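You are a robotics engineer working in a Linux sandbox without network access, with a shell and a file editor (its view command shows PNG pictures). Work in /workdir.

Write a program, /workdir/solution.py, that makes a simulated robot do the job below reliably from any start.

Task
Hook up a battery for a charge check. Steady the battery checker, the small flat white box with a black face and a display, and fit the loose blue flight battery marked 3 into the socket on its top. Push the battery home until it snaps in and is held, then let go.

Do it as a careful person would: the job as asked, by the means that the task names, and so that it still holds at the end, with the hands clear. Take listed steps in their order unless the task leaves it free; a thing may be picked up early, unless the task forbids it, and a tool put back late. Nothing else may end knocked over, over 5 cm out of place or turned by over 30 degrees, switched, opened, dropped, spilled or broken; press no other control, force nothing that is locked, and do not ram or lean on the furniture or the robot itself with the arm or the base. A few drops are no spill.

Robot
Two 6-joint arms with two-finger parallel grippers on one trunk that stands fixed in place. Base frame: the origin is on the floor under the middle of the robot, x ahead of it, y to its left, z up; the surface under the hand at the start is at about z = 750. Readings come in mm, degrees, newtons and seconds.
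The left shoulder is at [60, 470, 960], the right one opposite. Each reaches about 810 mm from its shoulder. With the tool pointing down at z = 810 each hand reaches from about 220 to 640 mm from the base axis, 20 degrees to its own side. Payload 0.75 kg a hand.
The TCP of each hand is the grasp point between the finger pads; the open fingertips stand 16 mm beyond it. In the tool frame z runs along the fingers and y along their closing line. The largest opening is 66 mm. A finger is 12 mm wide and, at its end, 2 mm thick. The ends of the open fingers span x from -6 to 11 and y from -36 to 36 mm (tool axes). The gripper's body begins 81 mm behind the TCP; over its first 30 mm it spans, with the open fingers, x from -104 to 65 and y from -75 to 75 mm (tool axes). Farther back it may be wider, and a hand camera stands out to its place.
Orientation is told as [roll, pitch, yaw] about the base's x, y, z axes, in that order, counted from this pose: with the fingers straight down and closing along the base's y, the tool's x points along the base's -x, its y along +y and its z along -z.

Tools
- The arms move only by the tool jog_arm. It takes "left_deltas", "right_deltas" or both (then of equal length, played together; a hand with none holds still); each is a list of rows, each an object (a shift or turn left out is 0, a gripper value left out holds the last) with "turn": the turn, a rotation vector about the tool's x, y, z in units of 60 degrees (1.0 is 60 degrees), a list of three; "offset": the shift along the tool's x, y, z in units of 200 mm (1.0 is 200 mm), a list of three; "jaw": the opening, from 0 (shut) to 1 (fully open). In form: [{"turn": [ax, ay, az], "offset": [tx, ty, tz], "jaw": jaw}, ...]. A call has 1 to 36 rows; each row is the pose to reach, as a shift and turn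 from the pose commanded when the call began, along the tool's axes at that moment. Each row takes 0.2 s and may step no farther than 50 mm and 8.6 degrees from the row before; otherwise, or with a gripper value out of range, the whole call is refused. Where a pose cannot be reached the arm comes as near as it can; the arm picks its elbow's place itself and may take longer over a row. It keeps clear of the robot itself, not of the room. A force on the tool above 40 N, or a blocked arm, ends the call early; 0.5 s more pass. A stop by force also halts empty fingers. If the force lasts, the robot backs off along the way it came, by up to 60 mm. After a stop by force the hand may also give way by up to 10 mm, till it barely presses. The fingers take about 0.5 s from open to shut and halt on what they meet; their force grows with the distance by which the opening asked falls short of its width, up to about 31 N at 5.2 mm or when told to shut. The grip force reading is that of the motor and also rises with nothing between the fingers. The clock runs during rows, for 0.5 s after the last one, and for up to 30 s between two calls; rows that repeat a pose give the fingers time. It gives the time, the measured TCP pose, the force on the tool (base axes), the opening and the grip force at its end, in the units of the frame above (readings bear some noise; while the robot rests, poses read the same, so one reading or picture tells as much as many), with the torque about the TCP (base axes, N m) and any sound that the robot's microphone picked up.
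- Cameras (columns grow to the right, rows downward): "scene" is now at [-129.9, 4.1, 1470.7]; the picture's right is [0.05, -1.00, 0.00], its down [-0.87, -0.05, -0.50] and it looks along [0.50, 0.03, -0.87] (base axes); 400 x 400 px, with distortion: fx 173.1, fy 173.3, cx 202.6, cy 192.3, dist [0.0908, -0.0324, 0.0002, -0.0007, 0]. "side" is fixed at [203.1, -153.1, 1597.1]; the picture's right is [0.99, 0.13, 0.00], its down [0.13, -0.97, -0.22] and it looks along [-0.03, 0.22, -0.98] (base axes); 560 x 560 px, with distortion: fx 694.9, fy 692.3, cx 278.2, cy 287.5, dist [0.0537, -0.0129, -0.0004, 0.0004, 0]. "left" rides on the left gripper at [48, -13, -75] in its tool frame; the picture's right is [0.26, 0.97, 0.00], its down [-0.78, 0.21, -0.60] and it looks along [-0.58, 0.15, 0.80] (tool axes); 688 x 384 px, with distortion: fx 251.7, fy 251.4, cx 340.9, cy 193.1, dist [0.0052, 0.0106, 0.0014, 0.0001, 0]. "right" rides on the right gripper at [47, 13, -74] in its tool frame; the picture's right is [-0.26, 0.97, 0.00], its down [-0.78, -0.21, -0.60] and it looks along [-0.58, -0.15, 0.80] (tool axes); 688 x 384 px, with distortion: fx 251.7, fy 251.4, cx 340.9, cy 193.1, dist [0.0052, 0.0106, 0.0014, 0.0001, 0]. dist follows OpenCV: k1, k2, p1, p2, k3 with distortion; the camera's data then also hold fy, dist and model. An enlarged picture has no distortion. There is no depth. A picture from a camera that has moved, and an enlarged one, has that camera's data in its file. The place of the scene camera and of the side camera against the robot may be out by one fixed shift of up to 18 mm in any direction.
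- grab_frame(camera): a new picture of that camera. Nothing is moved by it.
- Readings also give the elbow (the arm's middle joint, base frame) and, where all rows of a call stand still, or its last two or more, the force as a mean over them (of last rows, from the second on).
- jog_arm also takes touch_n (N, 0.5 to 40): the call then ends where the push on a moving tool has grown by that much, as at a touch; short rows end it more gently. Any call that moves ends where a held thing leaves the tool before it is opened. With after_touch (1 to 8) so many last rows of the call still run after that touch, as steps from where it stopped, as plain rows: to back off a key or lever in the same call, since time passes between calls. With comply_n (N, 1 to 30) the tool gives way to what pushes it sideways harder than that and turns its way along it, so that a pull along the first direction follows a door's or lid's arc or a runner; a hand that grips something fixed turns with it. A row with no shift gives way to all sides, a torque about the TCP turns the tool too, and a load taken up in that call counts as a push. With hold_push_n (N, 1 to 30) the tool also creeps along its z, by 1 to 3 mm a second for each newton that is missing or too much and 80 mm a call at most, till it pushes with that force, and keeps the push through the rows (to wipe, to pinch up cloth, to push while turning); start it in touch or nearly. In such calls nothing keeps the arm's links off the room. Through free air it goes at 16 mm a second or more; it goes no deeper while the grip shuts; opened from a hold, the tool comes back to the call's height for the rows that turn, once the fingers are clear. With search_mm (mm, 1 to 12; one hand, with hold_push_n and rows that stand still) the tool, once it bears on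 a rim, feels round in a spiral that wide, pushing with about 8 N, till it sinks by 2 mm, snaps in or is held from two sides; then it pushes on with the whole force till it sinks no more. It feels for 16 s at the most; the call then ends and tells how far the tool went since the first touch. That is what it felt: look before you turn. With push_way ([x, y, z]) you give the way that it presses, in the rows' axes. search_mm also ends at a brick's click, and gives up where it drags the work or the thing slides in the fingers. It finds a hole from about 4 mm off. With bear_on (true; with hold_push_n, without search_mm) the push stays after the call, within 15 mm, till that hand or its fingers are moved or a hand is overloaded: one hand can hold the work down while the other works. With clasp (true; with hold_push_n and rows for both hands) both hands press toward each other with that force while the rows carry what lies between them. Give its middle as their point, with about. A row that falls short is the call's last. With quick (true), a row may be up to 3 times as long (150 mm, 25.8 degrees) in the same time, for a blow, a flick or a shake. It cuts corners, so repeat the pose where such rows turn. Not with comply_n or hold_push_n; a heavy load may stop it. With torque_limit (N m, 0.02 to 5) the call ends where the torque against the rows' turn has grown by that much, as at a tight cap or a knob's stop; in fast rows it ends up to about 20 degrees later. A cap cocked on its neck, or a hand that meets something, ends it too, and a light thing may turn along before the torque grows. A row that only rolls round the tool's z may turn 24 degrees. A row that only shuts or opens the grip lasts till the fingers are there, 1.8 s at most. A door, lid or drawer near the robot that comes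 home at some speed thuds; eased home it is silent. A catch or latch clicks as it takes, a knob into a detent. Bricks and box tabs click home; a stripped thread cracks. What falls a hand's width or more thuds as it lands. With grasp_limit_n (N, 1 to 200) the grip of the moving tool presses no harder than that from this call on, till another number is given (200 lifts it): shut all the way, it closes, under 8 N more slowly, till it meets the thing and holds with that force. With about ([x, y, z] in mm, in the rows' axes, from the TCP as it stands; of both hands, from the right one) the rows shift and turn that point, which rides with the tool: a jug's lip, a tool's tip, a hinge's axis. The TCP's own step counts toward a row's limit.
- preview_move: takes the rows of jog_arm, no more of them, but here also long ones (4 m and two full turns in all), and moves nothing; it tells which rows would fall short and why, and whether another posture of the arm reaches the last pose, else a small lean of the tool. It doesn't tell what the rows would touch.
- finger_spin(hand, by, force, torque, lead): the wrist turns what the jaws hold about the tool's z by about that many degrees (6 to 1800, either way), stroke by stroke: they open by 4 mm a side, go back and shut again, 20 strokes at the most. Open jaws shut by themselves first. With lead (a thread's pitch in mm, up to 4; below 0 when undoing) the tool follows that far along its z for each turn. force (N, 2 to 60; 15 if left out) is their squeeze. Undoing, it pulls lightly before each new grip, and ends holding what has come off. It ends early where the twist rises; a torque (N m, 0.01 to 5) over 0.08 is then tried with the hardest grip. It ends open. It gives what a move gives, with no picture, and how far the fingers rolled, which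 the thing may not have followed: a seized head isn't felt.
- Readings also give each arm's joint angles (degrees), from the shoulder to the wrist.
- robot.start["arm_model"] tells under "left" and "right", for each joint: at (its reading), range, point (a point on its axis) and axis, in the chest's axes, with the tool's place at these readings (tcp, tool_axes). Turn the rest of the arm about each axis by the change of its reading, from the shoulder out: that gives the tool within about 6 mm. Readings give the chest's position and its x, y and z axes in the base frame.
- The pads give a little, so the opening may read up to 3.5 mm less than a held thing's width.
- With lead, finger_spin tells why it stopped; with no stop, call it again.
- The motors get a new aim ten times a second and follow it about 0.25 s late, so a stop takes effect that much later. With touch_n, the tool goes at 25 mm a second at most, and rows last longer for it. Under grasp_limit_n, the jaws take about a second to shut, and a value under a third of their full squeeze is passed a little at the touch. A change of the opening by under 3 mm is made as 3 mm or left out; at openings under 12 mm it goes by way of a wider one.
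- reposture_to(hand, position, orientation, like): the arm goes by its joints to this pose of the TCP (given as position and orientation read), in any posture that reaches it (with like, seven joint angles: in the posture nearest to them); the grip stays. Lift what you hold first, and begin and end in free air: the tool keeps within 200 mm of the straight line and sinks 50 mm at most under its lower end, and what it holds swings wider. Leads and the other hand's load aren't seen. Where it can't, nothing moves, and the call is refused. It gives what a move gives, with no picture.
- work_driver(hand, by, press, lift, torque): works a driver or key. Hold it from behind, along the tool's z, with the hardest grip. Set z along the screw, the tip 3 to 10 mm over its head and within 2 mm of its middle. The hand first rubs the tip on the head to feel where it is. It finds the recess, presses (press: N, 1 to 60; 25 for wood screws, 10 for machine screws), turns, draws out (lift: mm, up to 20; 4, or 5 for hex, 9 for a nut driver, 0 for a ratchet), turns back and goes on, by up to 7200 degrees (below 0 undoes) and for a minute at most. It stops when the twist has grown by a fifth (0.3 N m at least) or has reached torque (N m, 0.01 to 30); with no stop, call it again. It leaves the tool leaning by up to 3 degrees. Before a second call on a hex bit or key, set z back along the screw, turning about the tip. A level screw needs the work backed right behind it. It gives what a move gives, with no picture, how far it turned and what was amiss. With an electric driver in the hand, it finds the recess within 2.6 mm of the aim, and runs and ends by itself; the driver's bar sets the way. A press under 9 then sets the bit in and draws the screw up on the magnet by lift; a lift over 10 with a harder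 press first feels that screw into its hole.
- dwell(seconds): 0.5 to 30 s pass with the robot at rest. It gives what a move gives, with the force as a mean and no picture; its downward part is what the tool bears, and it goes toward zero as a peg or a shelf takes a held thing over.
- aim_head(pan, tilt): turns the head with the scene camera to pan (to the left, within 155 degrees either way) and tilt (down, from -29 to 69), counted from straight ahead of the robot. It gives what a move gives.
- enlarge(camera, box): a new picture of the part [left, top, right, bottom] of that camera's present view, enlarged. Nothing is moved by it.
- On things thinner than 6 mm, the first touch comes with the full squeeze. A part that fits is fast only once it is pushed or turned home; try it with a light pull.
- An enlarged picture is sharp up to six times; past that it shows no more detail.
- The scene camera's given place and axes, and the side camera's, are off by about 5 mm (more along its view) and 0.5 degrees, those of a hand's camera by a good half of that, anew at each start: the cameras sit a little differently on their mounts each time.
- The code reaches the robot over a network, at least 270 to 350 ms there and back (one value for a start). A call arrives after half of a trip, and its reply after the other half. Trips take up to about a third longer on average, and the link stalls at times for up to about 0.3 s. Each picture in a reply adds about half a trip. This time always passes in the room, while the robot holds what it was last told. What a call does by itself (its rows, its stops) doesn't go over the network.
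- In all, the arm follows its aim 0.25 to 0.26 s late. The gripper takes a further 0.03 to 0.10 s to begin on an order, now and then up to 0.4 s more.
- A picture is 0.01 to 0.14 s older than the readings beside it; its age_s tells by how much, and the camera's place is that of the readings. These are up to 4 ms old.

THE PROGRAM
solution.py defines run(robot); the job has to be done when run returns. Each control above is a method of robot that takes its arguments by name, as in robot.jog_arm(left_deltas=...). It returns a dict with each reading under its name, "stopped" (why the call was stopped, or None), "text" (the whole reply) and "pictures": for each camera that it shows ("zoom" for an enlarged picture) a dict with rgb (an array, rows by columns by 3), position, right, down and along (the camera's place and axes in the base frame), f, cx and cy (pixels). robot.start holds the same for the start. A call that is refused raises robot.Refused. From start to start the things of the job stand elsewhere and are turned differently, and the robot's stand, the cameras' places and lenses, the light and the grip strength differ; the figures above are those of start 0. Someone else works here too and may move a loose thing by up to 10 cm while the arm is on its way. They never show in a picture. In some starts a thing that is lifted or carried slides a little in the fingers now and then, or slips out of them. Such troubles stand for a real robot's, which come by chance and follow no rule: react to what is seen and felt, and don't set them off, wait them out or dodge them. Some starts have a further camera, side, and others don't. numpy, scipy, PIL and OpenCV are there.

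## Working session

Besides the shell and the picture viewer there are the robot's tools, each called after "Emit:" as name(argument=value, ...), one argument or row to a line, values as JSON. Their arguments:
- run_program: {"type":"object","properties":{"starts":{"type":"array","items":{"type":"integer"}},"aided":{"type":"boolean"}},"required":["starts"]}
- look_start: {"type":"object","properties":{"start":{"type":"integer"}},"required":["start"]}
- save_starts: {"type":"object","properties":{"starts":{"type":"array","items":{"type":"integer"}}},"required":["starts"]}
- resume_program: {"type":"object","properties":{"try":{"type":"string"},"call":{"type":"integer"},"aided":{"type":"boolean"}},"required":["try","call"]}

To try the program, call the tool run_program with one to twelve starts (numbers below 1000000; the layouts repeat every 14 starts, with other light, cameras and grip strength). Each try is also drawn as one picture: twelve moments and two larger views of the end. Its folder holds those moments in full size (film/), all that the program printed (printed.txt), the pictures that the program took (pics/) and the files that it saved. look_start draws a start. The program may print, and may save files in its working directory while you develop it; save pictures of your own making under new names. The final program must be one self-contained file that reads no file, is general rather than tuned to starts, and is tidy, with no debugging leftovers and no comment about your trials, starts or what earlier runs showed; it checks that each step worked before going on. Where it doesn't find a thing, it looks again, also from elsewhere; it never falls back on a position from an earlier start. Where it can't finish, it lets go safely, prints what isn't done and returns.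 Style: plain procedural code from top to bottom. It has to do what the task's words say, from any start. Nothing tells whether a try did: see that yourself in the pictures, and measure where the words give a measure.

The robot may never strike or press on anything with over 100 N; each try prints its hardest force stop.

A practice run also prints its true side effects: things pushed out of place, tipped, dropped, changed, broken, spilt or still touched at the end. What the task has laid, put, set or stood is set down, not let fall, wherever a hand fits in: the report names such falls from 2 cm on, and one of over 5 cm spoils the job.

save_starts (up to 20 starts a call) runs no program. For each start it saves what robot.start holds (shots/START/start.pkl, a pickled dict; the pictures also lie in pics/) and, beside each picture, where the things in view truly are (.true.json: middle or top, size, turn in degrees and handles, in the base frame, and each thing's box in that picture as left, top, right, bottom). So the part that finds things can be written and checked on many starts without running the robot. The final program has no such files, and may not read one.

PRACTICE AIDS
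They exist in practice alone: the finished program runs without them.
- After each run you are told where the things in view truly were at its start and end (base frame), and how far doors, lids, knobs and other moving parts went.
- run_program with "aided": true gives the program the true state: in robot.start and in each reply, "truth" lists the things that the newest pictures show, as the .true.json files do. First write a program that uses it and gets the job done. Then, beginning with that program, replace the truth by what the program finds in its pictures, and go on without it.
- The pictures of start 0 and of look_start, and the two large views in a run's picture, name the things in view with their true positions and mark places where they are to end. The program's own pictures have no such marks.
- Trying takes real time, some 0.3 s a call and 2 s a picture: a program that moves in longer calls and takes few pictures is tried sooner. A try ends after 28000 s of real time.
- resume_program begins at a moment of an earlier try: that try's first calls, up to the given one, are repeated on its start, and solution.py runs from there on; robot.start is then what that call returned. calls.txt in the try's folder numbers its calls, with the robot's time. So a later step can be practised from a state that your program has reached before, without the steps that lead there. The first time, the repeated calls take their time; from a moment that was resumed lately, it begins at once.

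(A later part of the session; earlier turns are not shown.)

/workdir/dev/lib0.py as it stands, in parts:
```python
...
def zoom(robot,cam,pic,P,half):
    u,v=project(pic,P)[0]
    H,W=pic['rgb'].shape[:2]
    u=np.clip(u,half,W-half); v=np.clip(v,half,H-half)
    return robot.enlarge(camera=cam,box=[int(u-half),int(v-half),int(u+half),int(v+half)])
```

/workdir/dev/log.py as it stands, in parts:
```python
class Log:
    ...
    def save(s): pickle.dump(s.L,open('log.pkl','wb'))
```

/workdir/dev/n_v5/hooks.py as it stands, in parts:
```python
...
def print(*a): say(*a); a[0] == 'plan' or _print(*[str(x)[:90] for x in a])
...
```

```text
truly, parts that move: bench scale tare button slides from 0 (shut) to 2 (open) mm: -0 at the start, -0 to -0 on the way, -0 at the end; white remote elevator stick turns from 0 (shut) to 22 (open) degrees: 0 at the start, 0 to 0 on the way, 0 at the end; white remote aileron gimbal turns from -22 (shut) to 22 (open) degrees: 0 at the start, 0 to 0 on the way, 0 at the end; white remote power button slides from 0 (shut) to 1 (open) mm: -0 at the start, -0 to -0 on the way, -0 at the end; white remote flight mode switch slides from 0 (shut) to 8 (open) mm: 4 at the start, 4 to 4 on the way, 4 at the end; white remote throttle stick turns from 0 (shut) to 32 (open) degrees: -0 at the start, -0 to -0 on the way, -0 at the end; white remote rudder gimbal turns from -22 (shut) to 22 (open) degrees: 0 at the start, 0 to 0 on the way, 0 at the end; port sport plane propeller turns from 0 (shut) to 360 (open) degrees: -0 at the start, -0 to -0 on the way, -0 at the end
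The battery is home and held, and the display shows its charge.

start 218: the program ran to its end; ended at 186 s after 104 calls; force stops 0; side effects: none; picture: runs/047_start218/film.png
truly, at the start (base frame, mm): battery checker middle [264.0, -70.0, 764.0], turned 50.0 degrees; white remote flight mode switch middle [540.0, 225.0, 787.0], slid to 4.0 (shut 0.0, open 8.0); white remote elevator stick middle [565.0, 180.0, 803.0], turned to 0.0 degrees (shut 0.0, open 22.0); white remote throttle stick middle [552.0, 269.0, 802.0], turned to -0.0 degrees (shut 0.0, open 32.0); number 3 flight battery middle [350.0, 50.0, 754.0], turned -90.0 degrees; white remote power button middle [558.0, 226.0, 786.0], slid to -0.0 (shut 0.0, open 1.0); white remote aileron gimbal middle [565.0, 180.0, 786.0], turned to 0.0 degrees (shut -22.0, open 22.0); remote control middle [538.0, 224.0, 768.0], turned -85.0 degrees; bench scale tare button middle [524.0, -205.0, 769.0], slid to -0.0 (shut 0.0, open 2.0); white remote rudder gimbal middle [558.0, 269.0, 786.0], turned to 0.0 degrees (shut -22.0, open 22.0); bench scale middle [610.0, -150.0, 759.0], turned -90.0 degrees; balsa sheet middle [590.0, -380.0, 753.0], turned -96.0 degrees; starboard sport plane propeller middle [767.0, 128.0, 796.0], turned to -0.0 degrees (shut 0.0, open 360.0)
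truly, at the end (base frame, mm): battery checker middle [266.0, -69.0, 764.0], turned 49.0 degrees; white remote throttle stick middle [552.0, 269.0, 802.0], turned to -0.0 degrees (shut 0.0, open 32.0); white remote flight mode switch middle [540.0, 225.0, 787.0], slid to 4.0 (shut 0.0, open 8.0); white remote rudder gimbal middle [558.0, 269.0, 786.0], turned to 0.0 degrees (shut -22.0, open 22.0); remote control middle [538.0, 224.0, 768.0], turned -85.0 degrees; white remote power button middle [558.0, 226.0, 786.0], slid to -0.0 (shut 0.0, open 1.0); white remote elevator stick middle [565.0, 180.0, 803.0], turned to 0.0 degrees (shut 0.0, open 22.0); number 3 flight battery middle [286.0, -49.0, 775.0], turned 50.0 degrees; white remote aileron gimbal middle [565.0, 180.0, 786.0], turned to 0.0 degrees (shut -22.0, open 22.0); balsa sheet middle [590.0, -380.0, 753.0], turned -96.0 degrees; bench scale middle [610.0, -150.0, 759.0], turned -90.0 degrees; plywood doubler middle [525.0, -580.0, 751.0], turned -79.0 degrees; instruction leaflet middle [608.0, 544.0, 750.0], its own corners [[508.0, 614.0, 750.0], [508.0, 474.0, 750.0], [708.0, 474.0, 750.0], [708.0, 614.0, 750.0]], 100% lying open; balsa offcut middle [665.0, -495.0, 753.0], turned -15.0 degrees; spare wing panel middle [745.0, -380.0, 754.0], turned -90.0 degrees
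truly, parts that move: white remote flight mode switch slides from 0 (shut) to 8 (open) mm: 4 at the start, 4 to 4 on the way, 4 at the end; white remote elevator stick turns from 0 (shut) to 22 (open) degrees: 0 at the start, 0 to 0 on the way, 0 at the end; white remote throttle stick turns from 0 (shut) to 32 (open) degrees: -0 at the start, -0 to -0 on the way, -0 at the end; white remote power button slides from 0 (shut) to 1 (open) mm: -0 at the start, -0 to -0 on the way, -0 at the end; white remote aileron gimbal turns from -22 (shut) to 22 (open) degrees: 0 at the start, 0 to 0 on the way, 0 at the end; bench scale tare button slides from 0 (shut) to 2 (open) mm: -0 at the start, -0 to -0 on the way, -0 at the end; white remote rudder gimbal turns from -22 (shut) to 22 (open) degrees: 0 at the start, 0 to 0 on the way, 0 at the end; starboard sport plane propeller turns from 0 (shut) to 360 (open) degrees: -0 at the start, -0 to -0 on the way, -0 at the end
The battery is home and held, and the display shows its charge.

start 219: the program ran to its end; ended at 189 s after 93 calls; force stops 0; side effects: none; picture: runs/047_start219/film.png
truly, at the start (base frame, mm): battery checker middle [367.0, -2.0, 764.0], turned 56.0 degrees; bench scale tare button middle [474.0, -155.0, 769.0], slid to -0.0 (shut 0.0, open 2.0); bench scale middle [560.0, -100.0, 759.0], turned -90.0 degrees; white remote throttle stick middle [502.0, 319.0, 802.0], turned to -0.0 degrees (shut 0.0, open 32.0); white remote flight mode switch middle [490.0, 275.0, 787.0], slid to 4.0 (shut 0.0, open 8.0); white remote elevator stick middle [515.0, 230.0, 803.0], turned to 0.0 degrees (shut 0.0, open 22.0); white remote power button middle [508.0, 276.0, 786.0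], slid to -0.0 (shut 0.0, open 1.0); white remote aileron gimbal middle [515.0, 230.0, 786.0], turned to 0.0 degrees (shut -22.0, open 22.0); white remote rudder gimbal middle [508.0, 319.0, 786.0], turned to 0.0 degrees (shut -22.0, open 22.0); remote control middle [488.0, 274.0, 768.0], turned -85.0 degrees; number 3 flight battery middle [300.0, 100.0, 754.0], turned -90.0 degrees; balsa sheet middle [540.0, -330.0, 753.0], turned -96.0 degrees; balsa offcut middle [689.0, -44.0, 753.0], turned -98.0 degrees; port sport plane propeller middle [711.0, 50.0, 796.0], turned to -0.0 degrees (shut 0.0, open 360.0); spare wing panel middle [695.0, -330.0, 754.0], turned -90.0 degrees; thrust stand switch middle [759.0, -155.0, 780.0], slid to 0.0 (shut 0.0, open 10.0)
truly, at the end (base frame, mm): battery checker middle [394.0, 47.0, 764.0], turned 55.0 degrees; white remote flight mode switch middle [490.0, 275.0, 787.0], slid to 4.0 (shut 0.0, open 8.0); white remote throttle stick middle [502.0, 319.0, 802.0], turned to -0.0 degrees (shut 0.0, open 32.0); remote control middle [488.0, 274.0, 768.0], turned -85.0 degrees; white remote power button middle [508.0, 276.0, 786.0], slid to -0.0 (shut 0.0, open 1.0); white remote elevator stick middle [515.0, 230.0, 803.0], turned to 0.0 degrees (shut 0.0, open 22.0); white remote rudder gimbal middle [508.0, 319.0, 786.0], turned to 0.0 degrees (shut -22.0, open 22.0); white remote aileron gimbal middle [515.0, 230.0, 786.0], turned to 0.0 degrees (shut -22.0, open 22.0); bench scale tare button middle [474.0, -155.0, 769.0], slid to -0.0 (shut 0.0, open 2.0); number 3 flight battery middle [412.0, 69.0, 775.0], turned 56.0 degrees; balsa sheet middle [540.0, -330.0, 753.0], turned -96.0 degrees; bench scale middle [560.0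, -100.0, 759.0], turned -90.0 degrees; plywood doubler middle [475.0, -530.0, 751.0], turned -79.0 degrees; spare wing panel middle [695.0, -330.0, 754.0], turned -90.0 degrees; sanding block middle [620.0, -500.0, 765.0], turned -10.0 degrees; foam offcut middle [474.0, -634.0, 753.0], turned -70.0 degrees
truly, parts that move: bench scale tare button slides from 0 (shut) to 2 (open) mm: -0 at the start, -0 to -0 on the way, -0 at the end; white remote throttle stick turns from 0 (shut) to 32 (open) degrees: -0 at the start, -0 to -0 on the way, -0 at the end; white remote flight mode switch slides from 0 (shut) to 8 (open) mm: 4 at the start, 4 to 4 on the way, 4 at the end; white remote elevator stick turns from 0 (shut) to 22 (open) degrees: 0 at the start, 0 to 0 on the way, 0 at the end; white remote power button slides from 0 (shut) to 1 (open) mm: -0 at the start, -0 to -0 on the way, -0 at the end; white remote aileron gimbal turns from -22 (shut) to 22 (open) degrees: 0 at the start, 0 to 0 on the way, 0 at the end; white remote rudder gimbal turns from -22 (shut) to 22 (open) degrees: 0 at the start, 0 to 0 on the way, 0 at the end; port sport plane propeller turns from 0 (shut) to 360 (open) degrees: -0 at the start, -0 to -0 on the way, -0 at the end
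Setback: the right camera does not find the checker where it was
The battery is home and held, and the display shows its charge.

start 220: the program ran to its end; ended at 182 s after 92 calls; force stops 0; side effects: none; picture: runs/047_start220/film.png
truly, at the start (base frame, mm): battery checker middle [349.0, 19.0, 764.0], turned -152.0 degrees; white remote throttle stick middle [502.0, 369.0, 802.0], turned to -0.0 degrees (shut 0.0, open 32.0); white remote left turning trim button middle [488.0, 371.0, 786.0], slid to -0.0 (shut 0.0, open 1.0); white remote right turning trim button middle [489.0, 358.0, 786.0], slid to -0.0 (shut 0.0, open 1.0); white remote light button middle [499.0, 349.0, 786.0], slid to -0.0 (shut 0.0, open 1.0); white remote rudder gimbal middle [508.0, 370.0, 786.0], turned to 0.0 degrees (shut -22.0, open 22.0); white remote flight mode switch middle [490.0, 326.0, 787.0], slid to 4.0 (shut 0.0, open 8.0); white remote rate button middle [512.0, 348.0, 786.0], slid to -0.0 (shut 0.0, open 1.0); white remote power button middle [508.0, 326.0, 786.0], slid to -0.0 (shut 0.0, open 1.0); white remote nose-up trim button middle [503.0, 304.0, 786.0], slid to -0.0 (shut 0.0, open 1.0); white remote elevator stick middle [515.0, 280.0, 803.0], turned to 0.0 degrees (shut 0.0, open 22.0); white remote left steering trim button middle [495.0, 293.0, 786.0], slid to -0.0 (shut 0.0, open 1.0); white remote nose-down trim button middle [516.0, 306.0, 786.0], slid to -0.0 (shut 0.0, open 1.0); remote control middle [488.0, 324.0, 768.0], turned -85.0 degrees; white remote right steering trim button middle [496.0, 280.0, 786.0], slid to -0.0 (shut 0.0, open 1.0); white remote aileron gimbal middle [515.0, 280.0, 786.0], turned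 to 0.0 degrees (shut -22.0, open 22.0)
truly, at the end (base frame, mm): battery checker middle [351.0, 20.0, 764.0], turned -150.0 degrees; white remote right steering trim button middle [496.0, 280.0, 786.0], slid to -0.0 (shut 0.0, open 1.0); white remote flight mode switch middle [490.0, 326.0, 787.0], slid to 4.0 (shut 0.0, open 8.0); white remote elevator stick middle [515.0, 280.0, 803.0], turned to 0.0 degrees (shut 0.0, open 22.0); white remote right turning trim button middle [489.0, 358.0, 786.0], slid to -0.0 (shut 0.0, open 1.0); white remote throttle stick middle [502.0, 369.0, 802.0], turned to -0.0 degrees (shut 0.0, open 32.0); white remote light button middle [499.0, 349.0, 786.0], slid to -0.0 (shut 0.0, open 1.0); white remote left turning trim button middle [488.0, 371.0, 786.0], slid to -0.0 (shut 0.0, open 1.0); white remote aileron gimbal middle [515.0, 280.0, 786.0], turned to 0.0 degrees (shut -22.0, open 22.0); remote control middle [488.0, 324.0, 768.0], turned -85.0 degrees; white remote power button middle [508.0, 326.0, 786.0], slid to -0.0 (shut 0.0, open 1.0); white remote rate button middle [512.0, 348.0, 786.0], slid to -0.0 (shut 0.0, open 1.0); white remote rudder gimbal middle [508.0, 370.0, 786.0], turned to 0.0 degrees (shut -22.0, open 22.0); balsa sheet middle [540.0, -280.0, 753.0], turned -96.0 degrees; bench scale tare button middle [474.0, -105.0, 769.0], slid to -0.0 (shut 0.0, open 2.0); plywood doubler middle [475.0, -480.0, 751.0], turned -79.0 degrees
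truly, parts that move: white remote throttle stick turns from 0 (shut) to 32 (open) degrees: -0 at the start, -0 to -0 on the way, -0 at the end; white remote left turning trim button slides from 0 (shut) to 1 (open) mm: -0 at the start, -0 to -0 on the way, -0 at the end; white remote right turning trim button slides from 0 (shut) to 1 (open) mm: -0 at the start, -0 to -0 on the way, -0 at the end; white remote light button slides from 0 (shut) to 1 (open) mm: -0 at the start, -0 to -0 on the way, -0 at the end; white remote rudder gimbal turns from -22 (shut) to 22 (open) degrees: 0 at the start, 0 to 0 on the way, 0 at the end; white remote flight mode switch slides from 0 (shut) to 8 (open) mm: 4 at the start, 4 to 4 on the way, 4 at the end; white remote rate button slides from 0 (shut) to 1 (open) mm: -0 at the start, -0 to -0 on the way, -0 at the end; white remote power button slides from 0 (shut) to 1 (open) mm: -0 at the start, -0 to -0 on the way, -0 at the end
The battery is home and held, and the display shows its charge.

start 221: the program ran to its end; ended at 186 s after 97 calls; force stops 0; side effects: none; picture: runs/047_start221/film.png
truly, at the start (base frame, mm): battery checker middle [370.0, -35.0, 764.0], turned 158.0 degrees; number 3 flight battery middle [300.0, 50.0, 754.0], turned -90.0 degrees; white remote elevator stick middle [515.0, 180.0, 803.0], turned to 0.0 degrees (shut 0.0, open 22.0); white remote flight mode switch middle [490.0, 225.0, 787.0], slid to 4.0 (shut 0.0, open 8.0); white remote aileron gimbal middle [515.0, 180.0, 786.0], turned to 0.0 degrees (shut -22.0, open 22.0); white remote power button middle [508.0, 226.0, 786.0], slid to -0.0 (shut 0.0, open 1.0); white remote right turning trim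 button middle [489.0, 258.0, 786.0], slid to -0.0 (shut 0.0, open 1.0); white remote throttle stick middle [502.0, 269.0, 802.0], turned to -0.0 degrees (shut 0.0, open 32.0); remote control middle [488.0, 224.0, 768.0], turned -85.0 degrees; white remote rudder gimbal middle [508.0, 269.0, 786.0], turned to 0.0 degrees (shut -22.0, open 22.0); bench scale tare button middle [474.0, -205.0, 769.0], slid to -0.0 (shut 0.0, open 2.0); bench scale middle [560.0, -150.0, 759.0], turned -90.0 degrees; starboard sport plane propeller middle [717.0, 128.0, 796.0], turned to -0.0 degrees (shut 0.0, open 360.0); port sport plane propeller middle [711.0, 0.0, 796.0], turned to -0.0 degrees (shut 0.0, open 360.0); balsa sheet middle [540.0, -380.0, 753.0], turned -96.0 degrees
truly, at the end (base frame, mm): battery checker middle [372.0, -35.0, 764.0], turned 160.0 degrees; white remote throttle stick middle [502.0, 269.0, 802.0], turned to -0.0 degrees (shut 0.0, open 32.0); white remote flight mode switch middle [490.0, 225.0, 787.0], slid to 4.0 (shut 0.0, open 8.0); bench scale tare button middle [474.0, -205.0, 769.0], slid to -0.0 (shut 0.0, open 2.0); white remote rudder gimbal middle [508.0, 269.0, 786.0], turned to 0.0 degrees (shut -22.0, open 22.0); remote control middle [488.0, 224.0, 768.0], turned -85.0 degrees; white remote power button middle [508.0, 226.0, 786.0], slid to -0.0 (shut 0.0, open 1.0); white remote elevator stick middle [515.0, 180.0, 803.0], turned to 0.0 degrees (shut 0.0, open 22.0); white remote aileron gimbal middle [515.0, 180.0, 786.0], turned to 0.0 degrees (shut -22.0, open 22.0); balsa sheet middle [540.0, -380.0, 753.0], turned -96.0 degrees; number 3 flight battery middle [346.0, -23.0, 775.0], turned 160.0 degrees; bench scale middle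 [560.0, -150.0, 759.0], turned -90.0 degrees; plywood doubler middle [475.0, -580.0, 751.0], turned -79.0 degrees; port propeller middle [613.0, 516.0, 795.0], turned to 0.0 degrees (shut 0.0, open 360.0); instruction leaflet middle [558.0, 544.0, 750.0], its own corners [[458.0, 614.0, 750.0], [458.0, 474.0, 750.0], [658.0, 474.0, 750.0], [658.0, 614.0, 750.0]], 100% lying open; spare wing panel middle [695.0, -380.0, 754.0], turned -90.0 degrees
truly, parts that move: white remote elevator stick turns from 0 (shut) to 22 (open) degrees: 0 at the start, 0 to 0 on the way, 0 at the end; white remote flight mode switch slides from 0 (shut) to 8 (open) mm: 4 at the start, 4 to 4 on the way, 4 at the end; white remote aileron gimbal turns from -22 (shut) to 22 (open) degrees: 0 at the start, 0 to 0 on the way, 0 at the end; white remote power button slides from 0 (shut) to 1 (open) mm: -0 at the start, -0 to -0 on the way, -0 at the end; white remote right turning trim button slides from 0 (shut) to 1 (open) mm: -0 at the start, -0 to -0 on the way, -0 at the end; white remote throttle stick turns from 0 (shut) to 32 (open) degrees: -0 at the start, -0 to -0 on the way, -0 at the end; white remote rudder gimbal turns from -22 (shut) to 22 (open) degrees: 0 at the start, 0 to 0 on the way, 0 at the end; bench scale tare button slides from 0 (shut) to 2 (open) mm: -0 at the start, -0 to -0 on the way, -0 at the end
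The battery is home and held, and the display shows its charge.

start 222: the program ran to its end; ended at 174 s after 90 calls; force stops 0; side effects: none; picture: runs/047_start222/film.png
truly, at the start (base frame, mm): battery checker middle [299.0, -69.0, 764.0], turned 161.0 degrees; number 3 flight battery middle [300.0, 150.0, 754.0], turned -90.0 degrees; bench scale tare button middle [474.0, -105.0, 769.0], slid to -0.0 (shut 0.0, open 2.0); white remote elevator stick middle [515.0, 280.0, 803.0], turned to 0.0 degrees (shut 0.0, open 22.0); white remote aileron gimbal middle [515.0, 280.0, 786.0], turned to 0.0 degrees (shut -22.0, open 22.0); white remote flight mode switch middle [490.0, 325.0, 787.0], slid to 4.0 (shut 0.0, open 8.0); bench scale middle [560.0, -50.0, 759.0], turned -90.0 degrees; white remote power button middle [508.0, 326.0, 786.0], slid to -0.0 (shut 0.0, open 1.0); remote control middle [488.0, 324.0, 768.0], turned -85.0 degrees; balsa sheet middle [540.0, -280.0, 753.0], turned -96.0 degrees; balsa offcut middle [689.0, 6.0, 753.0], turned -98.0 degrees
truly, at the end (base frame, mm): battery checker middle [299.0, -71.0, 764.0], turned 163.0 degrees; white remote flight mode switch middle [490.0, 325.0, 787.0], slid to 4.0 (shut 0.0, open 8.0); white remote elevator stick middle [515.0, 280.0, 803.0], turned to 0.0 degrees (shut 0.0, open 22.0); white remote power button middle [508.0, 326.0, 786.0], slid to -0.0 (shut 0.0, open 1.0); remote control middle [488.0, 324.0, 768.0], turned -85.0 degrees; white remote aileron gimbal middle [515.0, 280.0, 786.0], turned to 0.0 degrees (shut -22.0, open 22.0); number 3 flight battery middle [273.0, -61.0, 775.0], turned 160.0 degrees; balsa sheet middle [540.0, -280.0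, 753.0], turned -96.0 degrees; bench scale tare button middle [474.0, -105.0, 769.0], slid to -0.0 (shut 0.0, open 2.0); plywood doubler middle [475.0, -480.0, 751.0], turned -79.0 degrees; bench scale middle [560.0, -50.0, 759.0], turned -90.0 degrees; sanding block middle [620.0, -450.0, 765.0], turned -10.0 degrees; foam offcut middle [474.0, -584.0, 753.0], turned -70.0 degrees; spare wing panel middle [695.0, -280.0, 754.0], turned -90.0 degrees; starboard sport plane propeller middle [717.0, 228.0, 796.0], turned to -0.0 degrees (shut 0.0, open 360.0); sponge middle [600.0, -550.0, 766.0]
truly, parts that move: bench scale tare button slides from 0 (shut) to 2 (open) mm: -0 at the start, -0 to -0 on the way, -0 at the end; white remote elevator stick turns from 0 (shut) to 22 (open) degrees: 0 at the start, 0 to 0 on the way, 0 at the end; white remote aileron gimbal turns from -22 (shut) to 22 (open) degrees: 0 at the start, 0 to 0 on the way, 0 at the end; white remote flight mode switch slides from 0 (shut) to 8 (open) mm: 4 at the start, 4 to 4 on the way, 4 at the end; white remote power button slides from 0 (shut) to 1 (open) mm: -0 at the start, -0 to -0 on the way, -0 at the end; white remote right steering trim button slides from 0 (shut) to 1 (open) mm: -0 at the start, -0 to -0 on the way, -0 at the end; white remote left steering trim button slides from 0 (shut) to 1 (open) mm: -0 at the start, -0 to -0 on the way, -0 at the end; white remote nose-up trim button slides from 0 (shut) to 1 (open) mm: -0 at the start, -0 to -0 on the way, -0 at the end
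The battery is home and held, and the display shows its charge.

start 223: the program ran to its end; ended at 301 s after 174 calls; force stops 0; side effects: none; picture: runs/047_start223/film.png
truly, at the start (base frame, mm): battery checker middle [272.0, -91.0, 764.0], turned 132.0 degrees; number 3 flight battery middle [350.0, 100.0, 754.0], turned -90.0 degrees; bench scale tare button middle [524.0, -155.0, 769.0], slid to -0.0 (shut 0.0, open 2.0); bench scale middle [610.0, -100.0, 759.0], turned -90.0 degrees; white remote elevator stick middle [565.0, 230.0, 803.0], turned to 0.0 degrees (shut 0.0, open 22.0); white remote aileron gimbal middle [565.0, 230.0, 786.0], turned to 0.0 degrees (shut -22.0, open 22.0); white remote power button middle [558.0, 276.0, 786.0], slid to -0.0 (shut 0.0, open 1.0); remote control middle [538.0, 274.0, 768.0], turned -85.0 degrees; balsa sheet middle [590.0, -330.0, 753.0], turned -96.0 degrees; white remote throttle stick middle [552.0, 319.0, 802.0], turned to -0.0 degrees (shut 0.0, open 32.0)
truly, at the end (base frame, mm): battery checker middle [276.0, -89.0, 764.0], turned 135.0 degrees; white remote throttle stick middle [552.0, 319.0, 802.0], turned to -0.0 degrees (shut 0.0, open 32.0); remote control middle [538.0, 274.0, 768.0], turned -85.0 degrees; number 3 flight battery middle [257.0, -68.0, 775.0], turned 135.0 degrees; white remote power button middle [558.0, 276.0, 786.0], slid to -0.0 (shut 0.0, open 1.0); white remote elevator stick middle [565.0, 230.0, 803.0], turned to 0.0 degrees (shut 0.0, open 22.0); white remote rudder gimbal middle [558.0, 319.0, 786.0], turned to 0.0 degrees (shut -22.0, open 22.0); bench scale tare button middle [524.0, -155.0, 769.0], slid to -0.0 (shut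 0.0, open 2.0); white remote aileron gimbal middle [565.0, 230.0, 786.0], turned to 0.0 degrees (shut -22.0, open 22.0); balsa sheet middle [590.0, -330.0, 753.0], turned -96.0 degrees; plywood doubler middle [525.0, -530.0, 751.0], turned -79.0 degrees; bench scale middle [610.0, -100.0, 759.0], turned -90.0 degrees; foam offcut middle [524.0, -634.0, 753.0], turned -70.0 degrees; sanding block middle [670.0, -500.0, 765.0], turned -10.0 degrees; spare wing panel middle [745.0, -330.0, 754.0], turned -90.0 degrees
truly, parts that move: bench scale tare button slides from 0 (shut) to 2 (open) mm: -0 at the start, -0 to -0 on the way, -0 at the end; white remote elevator stick turns from 0 (shut) to 22 (open) degrees: 0 at the start, 0 to 0 on the way, 0 at the end; white remote aileron gimbal turns from -22 (shut) to 22 (open) degrees: 0 at the start, 0 to 0 on the way, 0 at the end; white remote power button slides from 0 (shut) to 1 (open) mm: -0 at the start, -0 to -0 on the way, -0 at the end; white remote throttle stick turns from 0 (shut) to 32 (open) degrees: -0 at the start, -0 to -0 on the way, -0 at the end; white remote rudder gimbal turns from -22 (shut) to 22 (open) degrees: 0 at the start, 0 to 0 on the way, 0 at the end; port sport plane propeller turns from 0 (shut) to 360 (open) degrees: -0 at the start, -0 to -0 on the way, -0 at the end; starboard sport plane propeller turns from 0 (shut) to 360 (open) degrees: -0 at the start, -0 to -0 on the way, -0 at the end
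The battery is home and held, and the display shows its charge.
```

```bash
cd /workdir; python3 - <<'E'
from PIL import Image, ImageDraw
import glob
def sheet(run, starts, name):
    W=Image.new('RGB',(1600,3*230))
    for i,s in enumerate(starts):
        f=sorted(glob.glob(f'runs/{run}_start{s}/pics/*.png'))[-1]
        im=Image.open(f).convert('RGB'); im.thumbnail((400,228)); x,y=400*(i%4),230*(i//4); W.paste(im,(x,y)); ImageDraw.Draw(W).text((x+5,y+5),f'{s} {f.split("/")[-1]}',fill=(255,255,0))
    W.save(name)
sheet('047',range(212,224),'dev/end047.png'); sheet('042',range(200,212),'dev/end042.png')
fs=sorted(glob.glob('runs/047_start223/pics/*zoom.png'))[14:]
print(len(fs))
W=Image.new('RGB',(1600,150*((len(fs)+5)//6)))
for i,f in enumerate(fs):
    im=Image.open(f).convert('RGB'); im.thumbnail((266,150)); x,y=266*(i%6),150*(i//6); W.paste(im,(x,y)); ImageDraw.Draw(W).text((x+5,y+5),f.split("/")[-1][:3],fill=(255,255,0))
W.save('dev/m223.png')
E
```

```text
41
```

View /workdir/dev/end047.png

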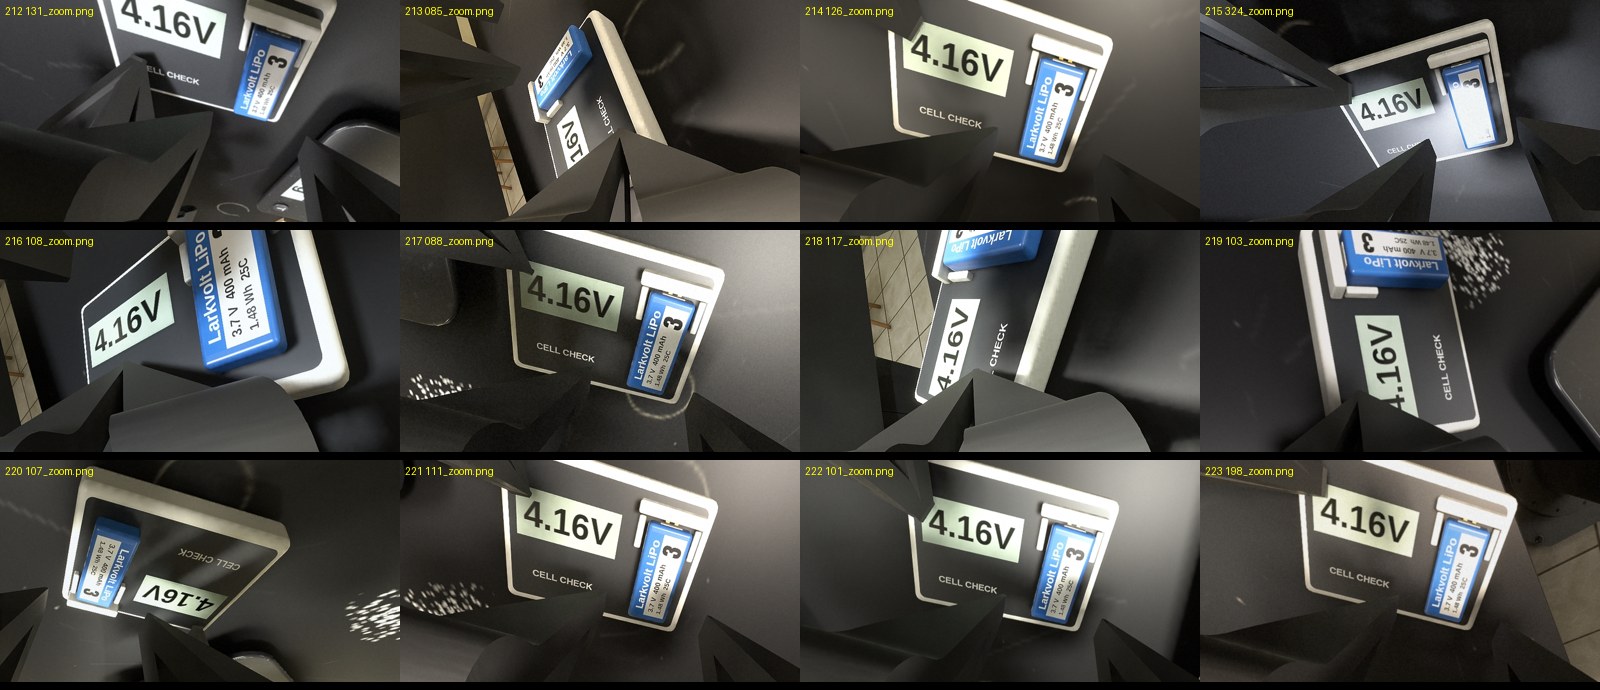

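View /workdir/dev/end042.png

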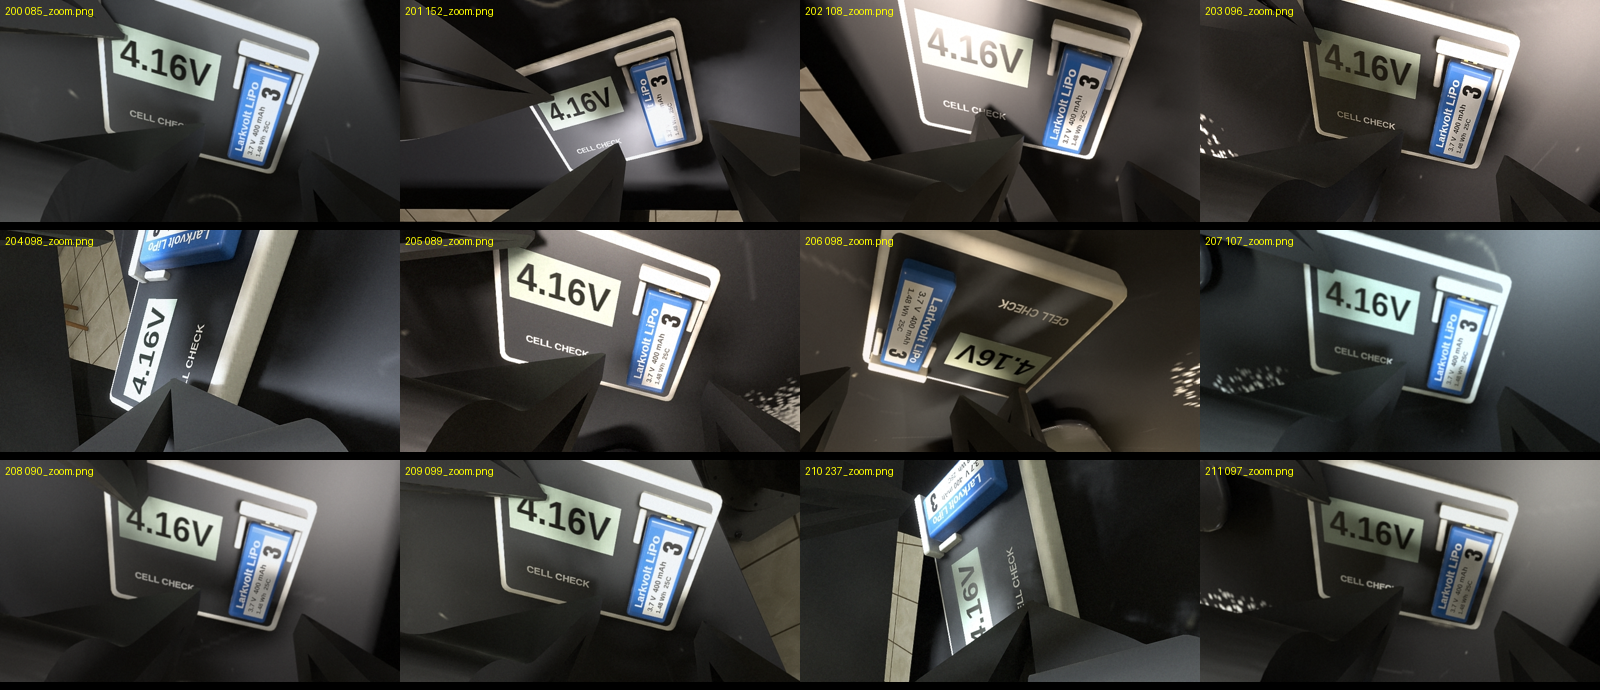

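View /workdir/dev/m223.png

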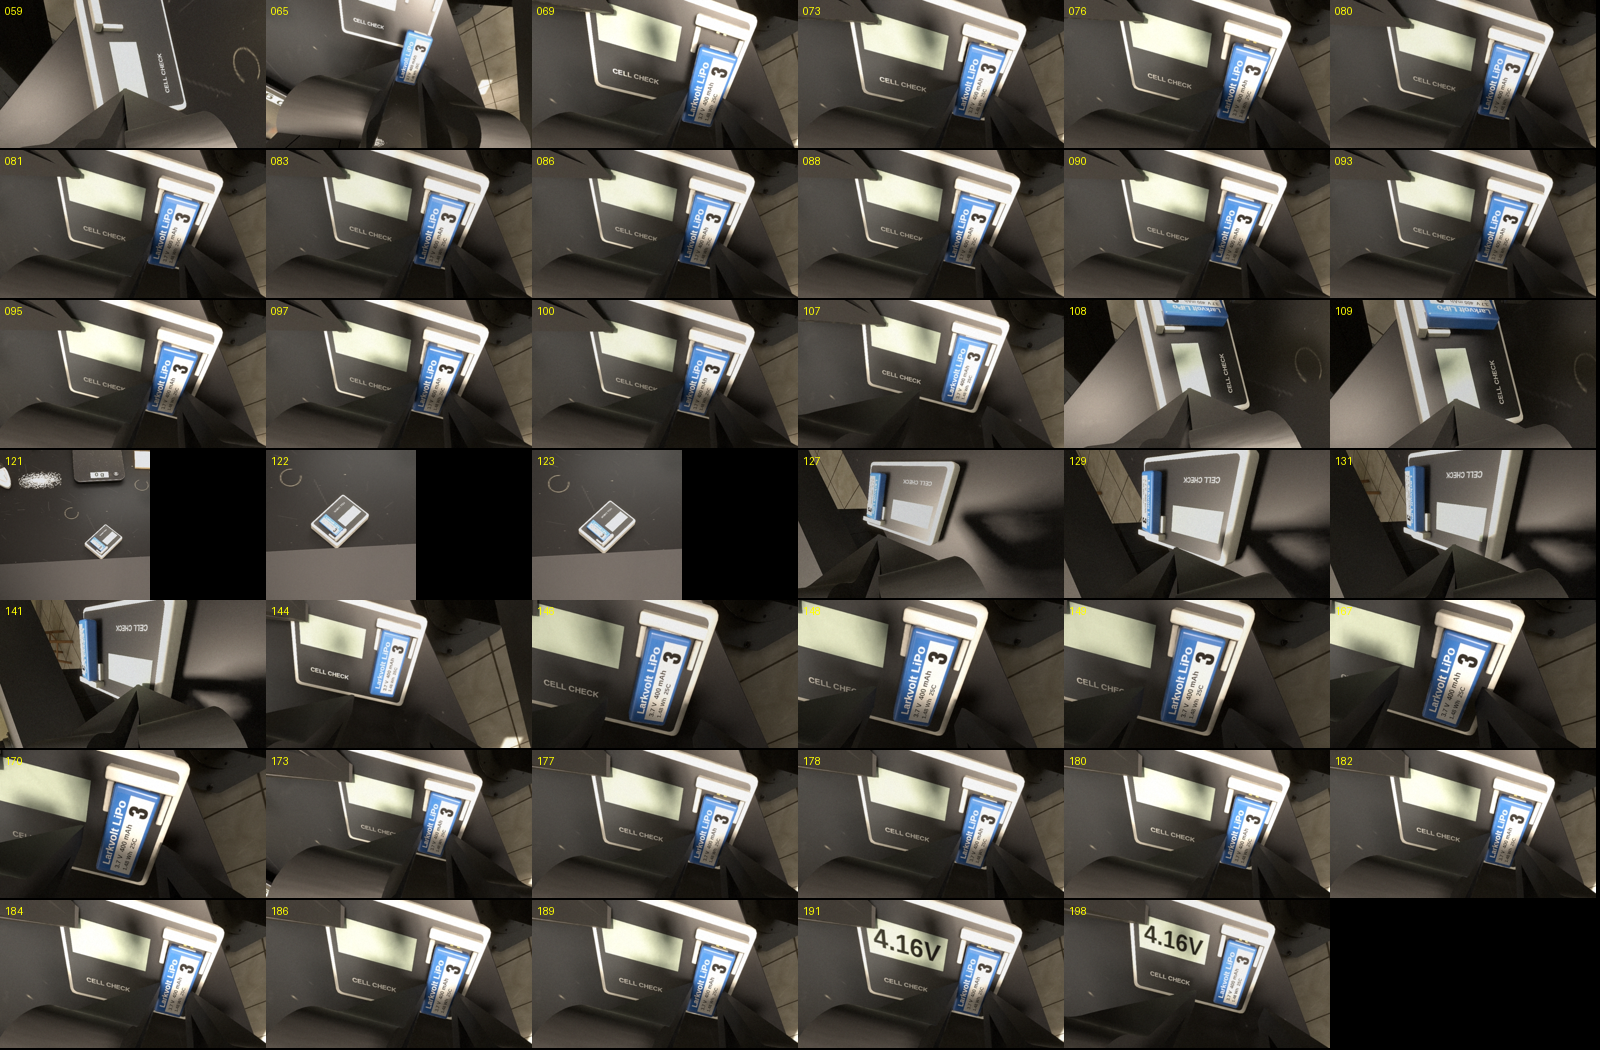

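View /workdir/runs/047_start215/film.png

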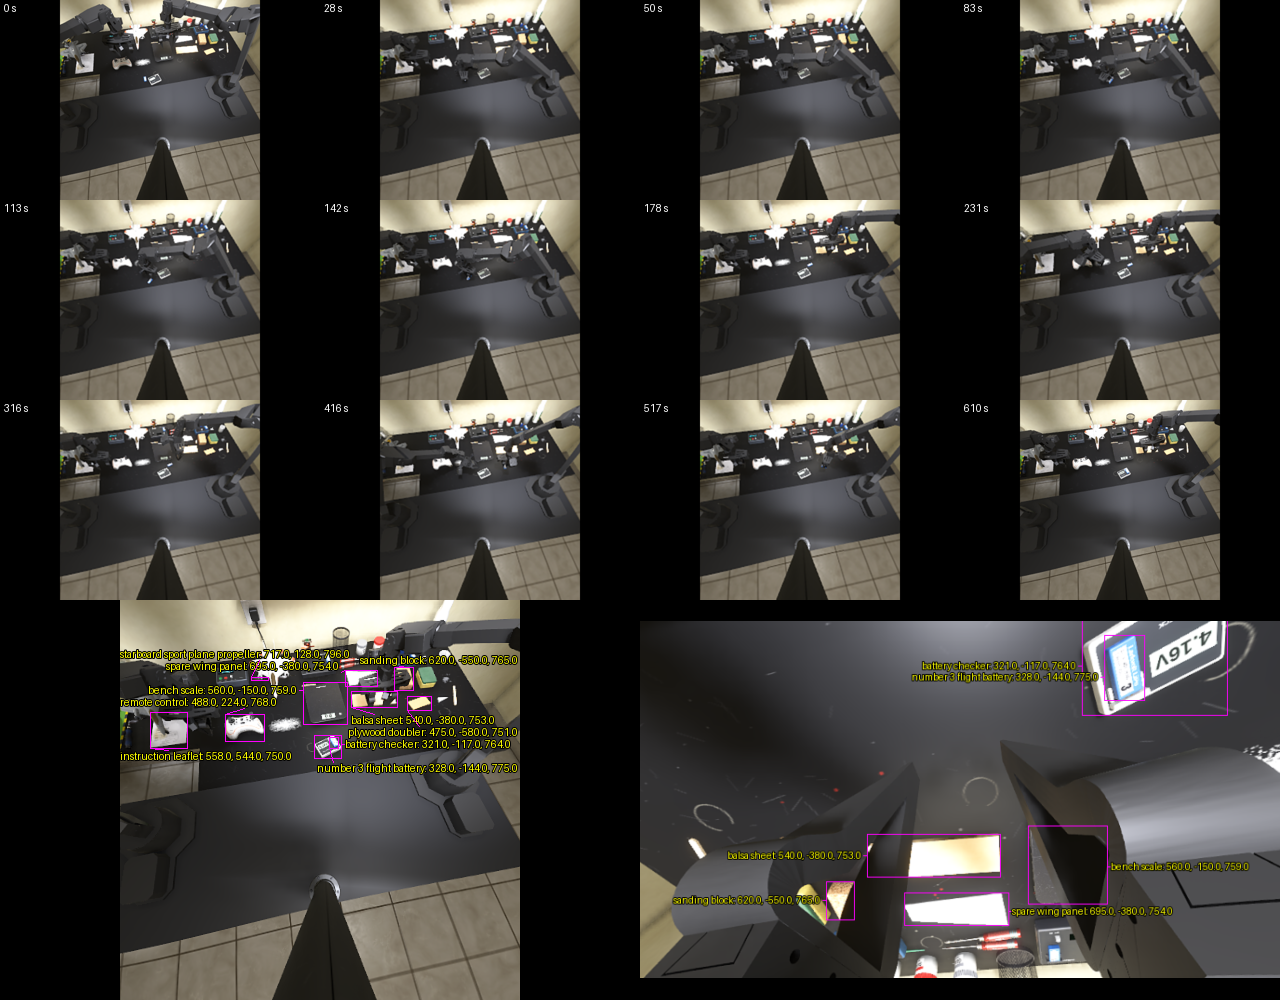

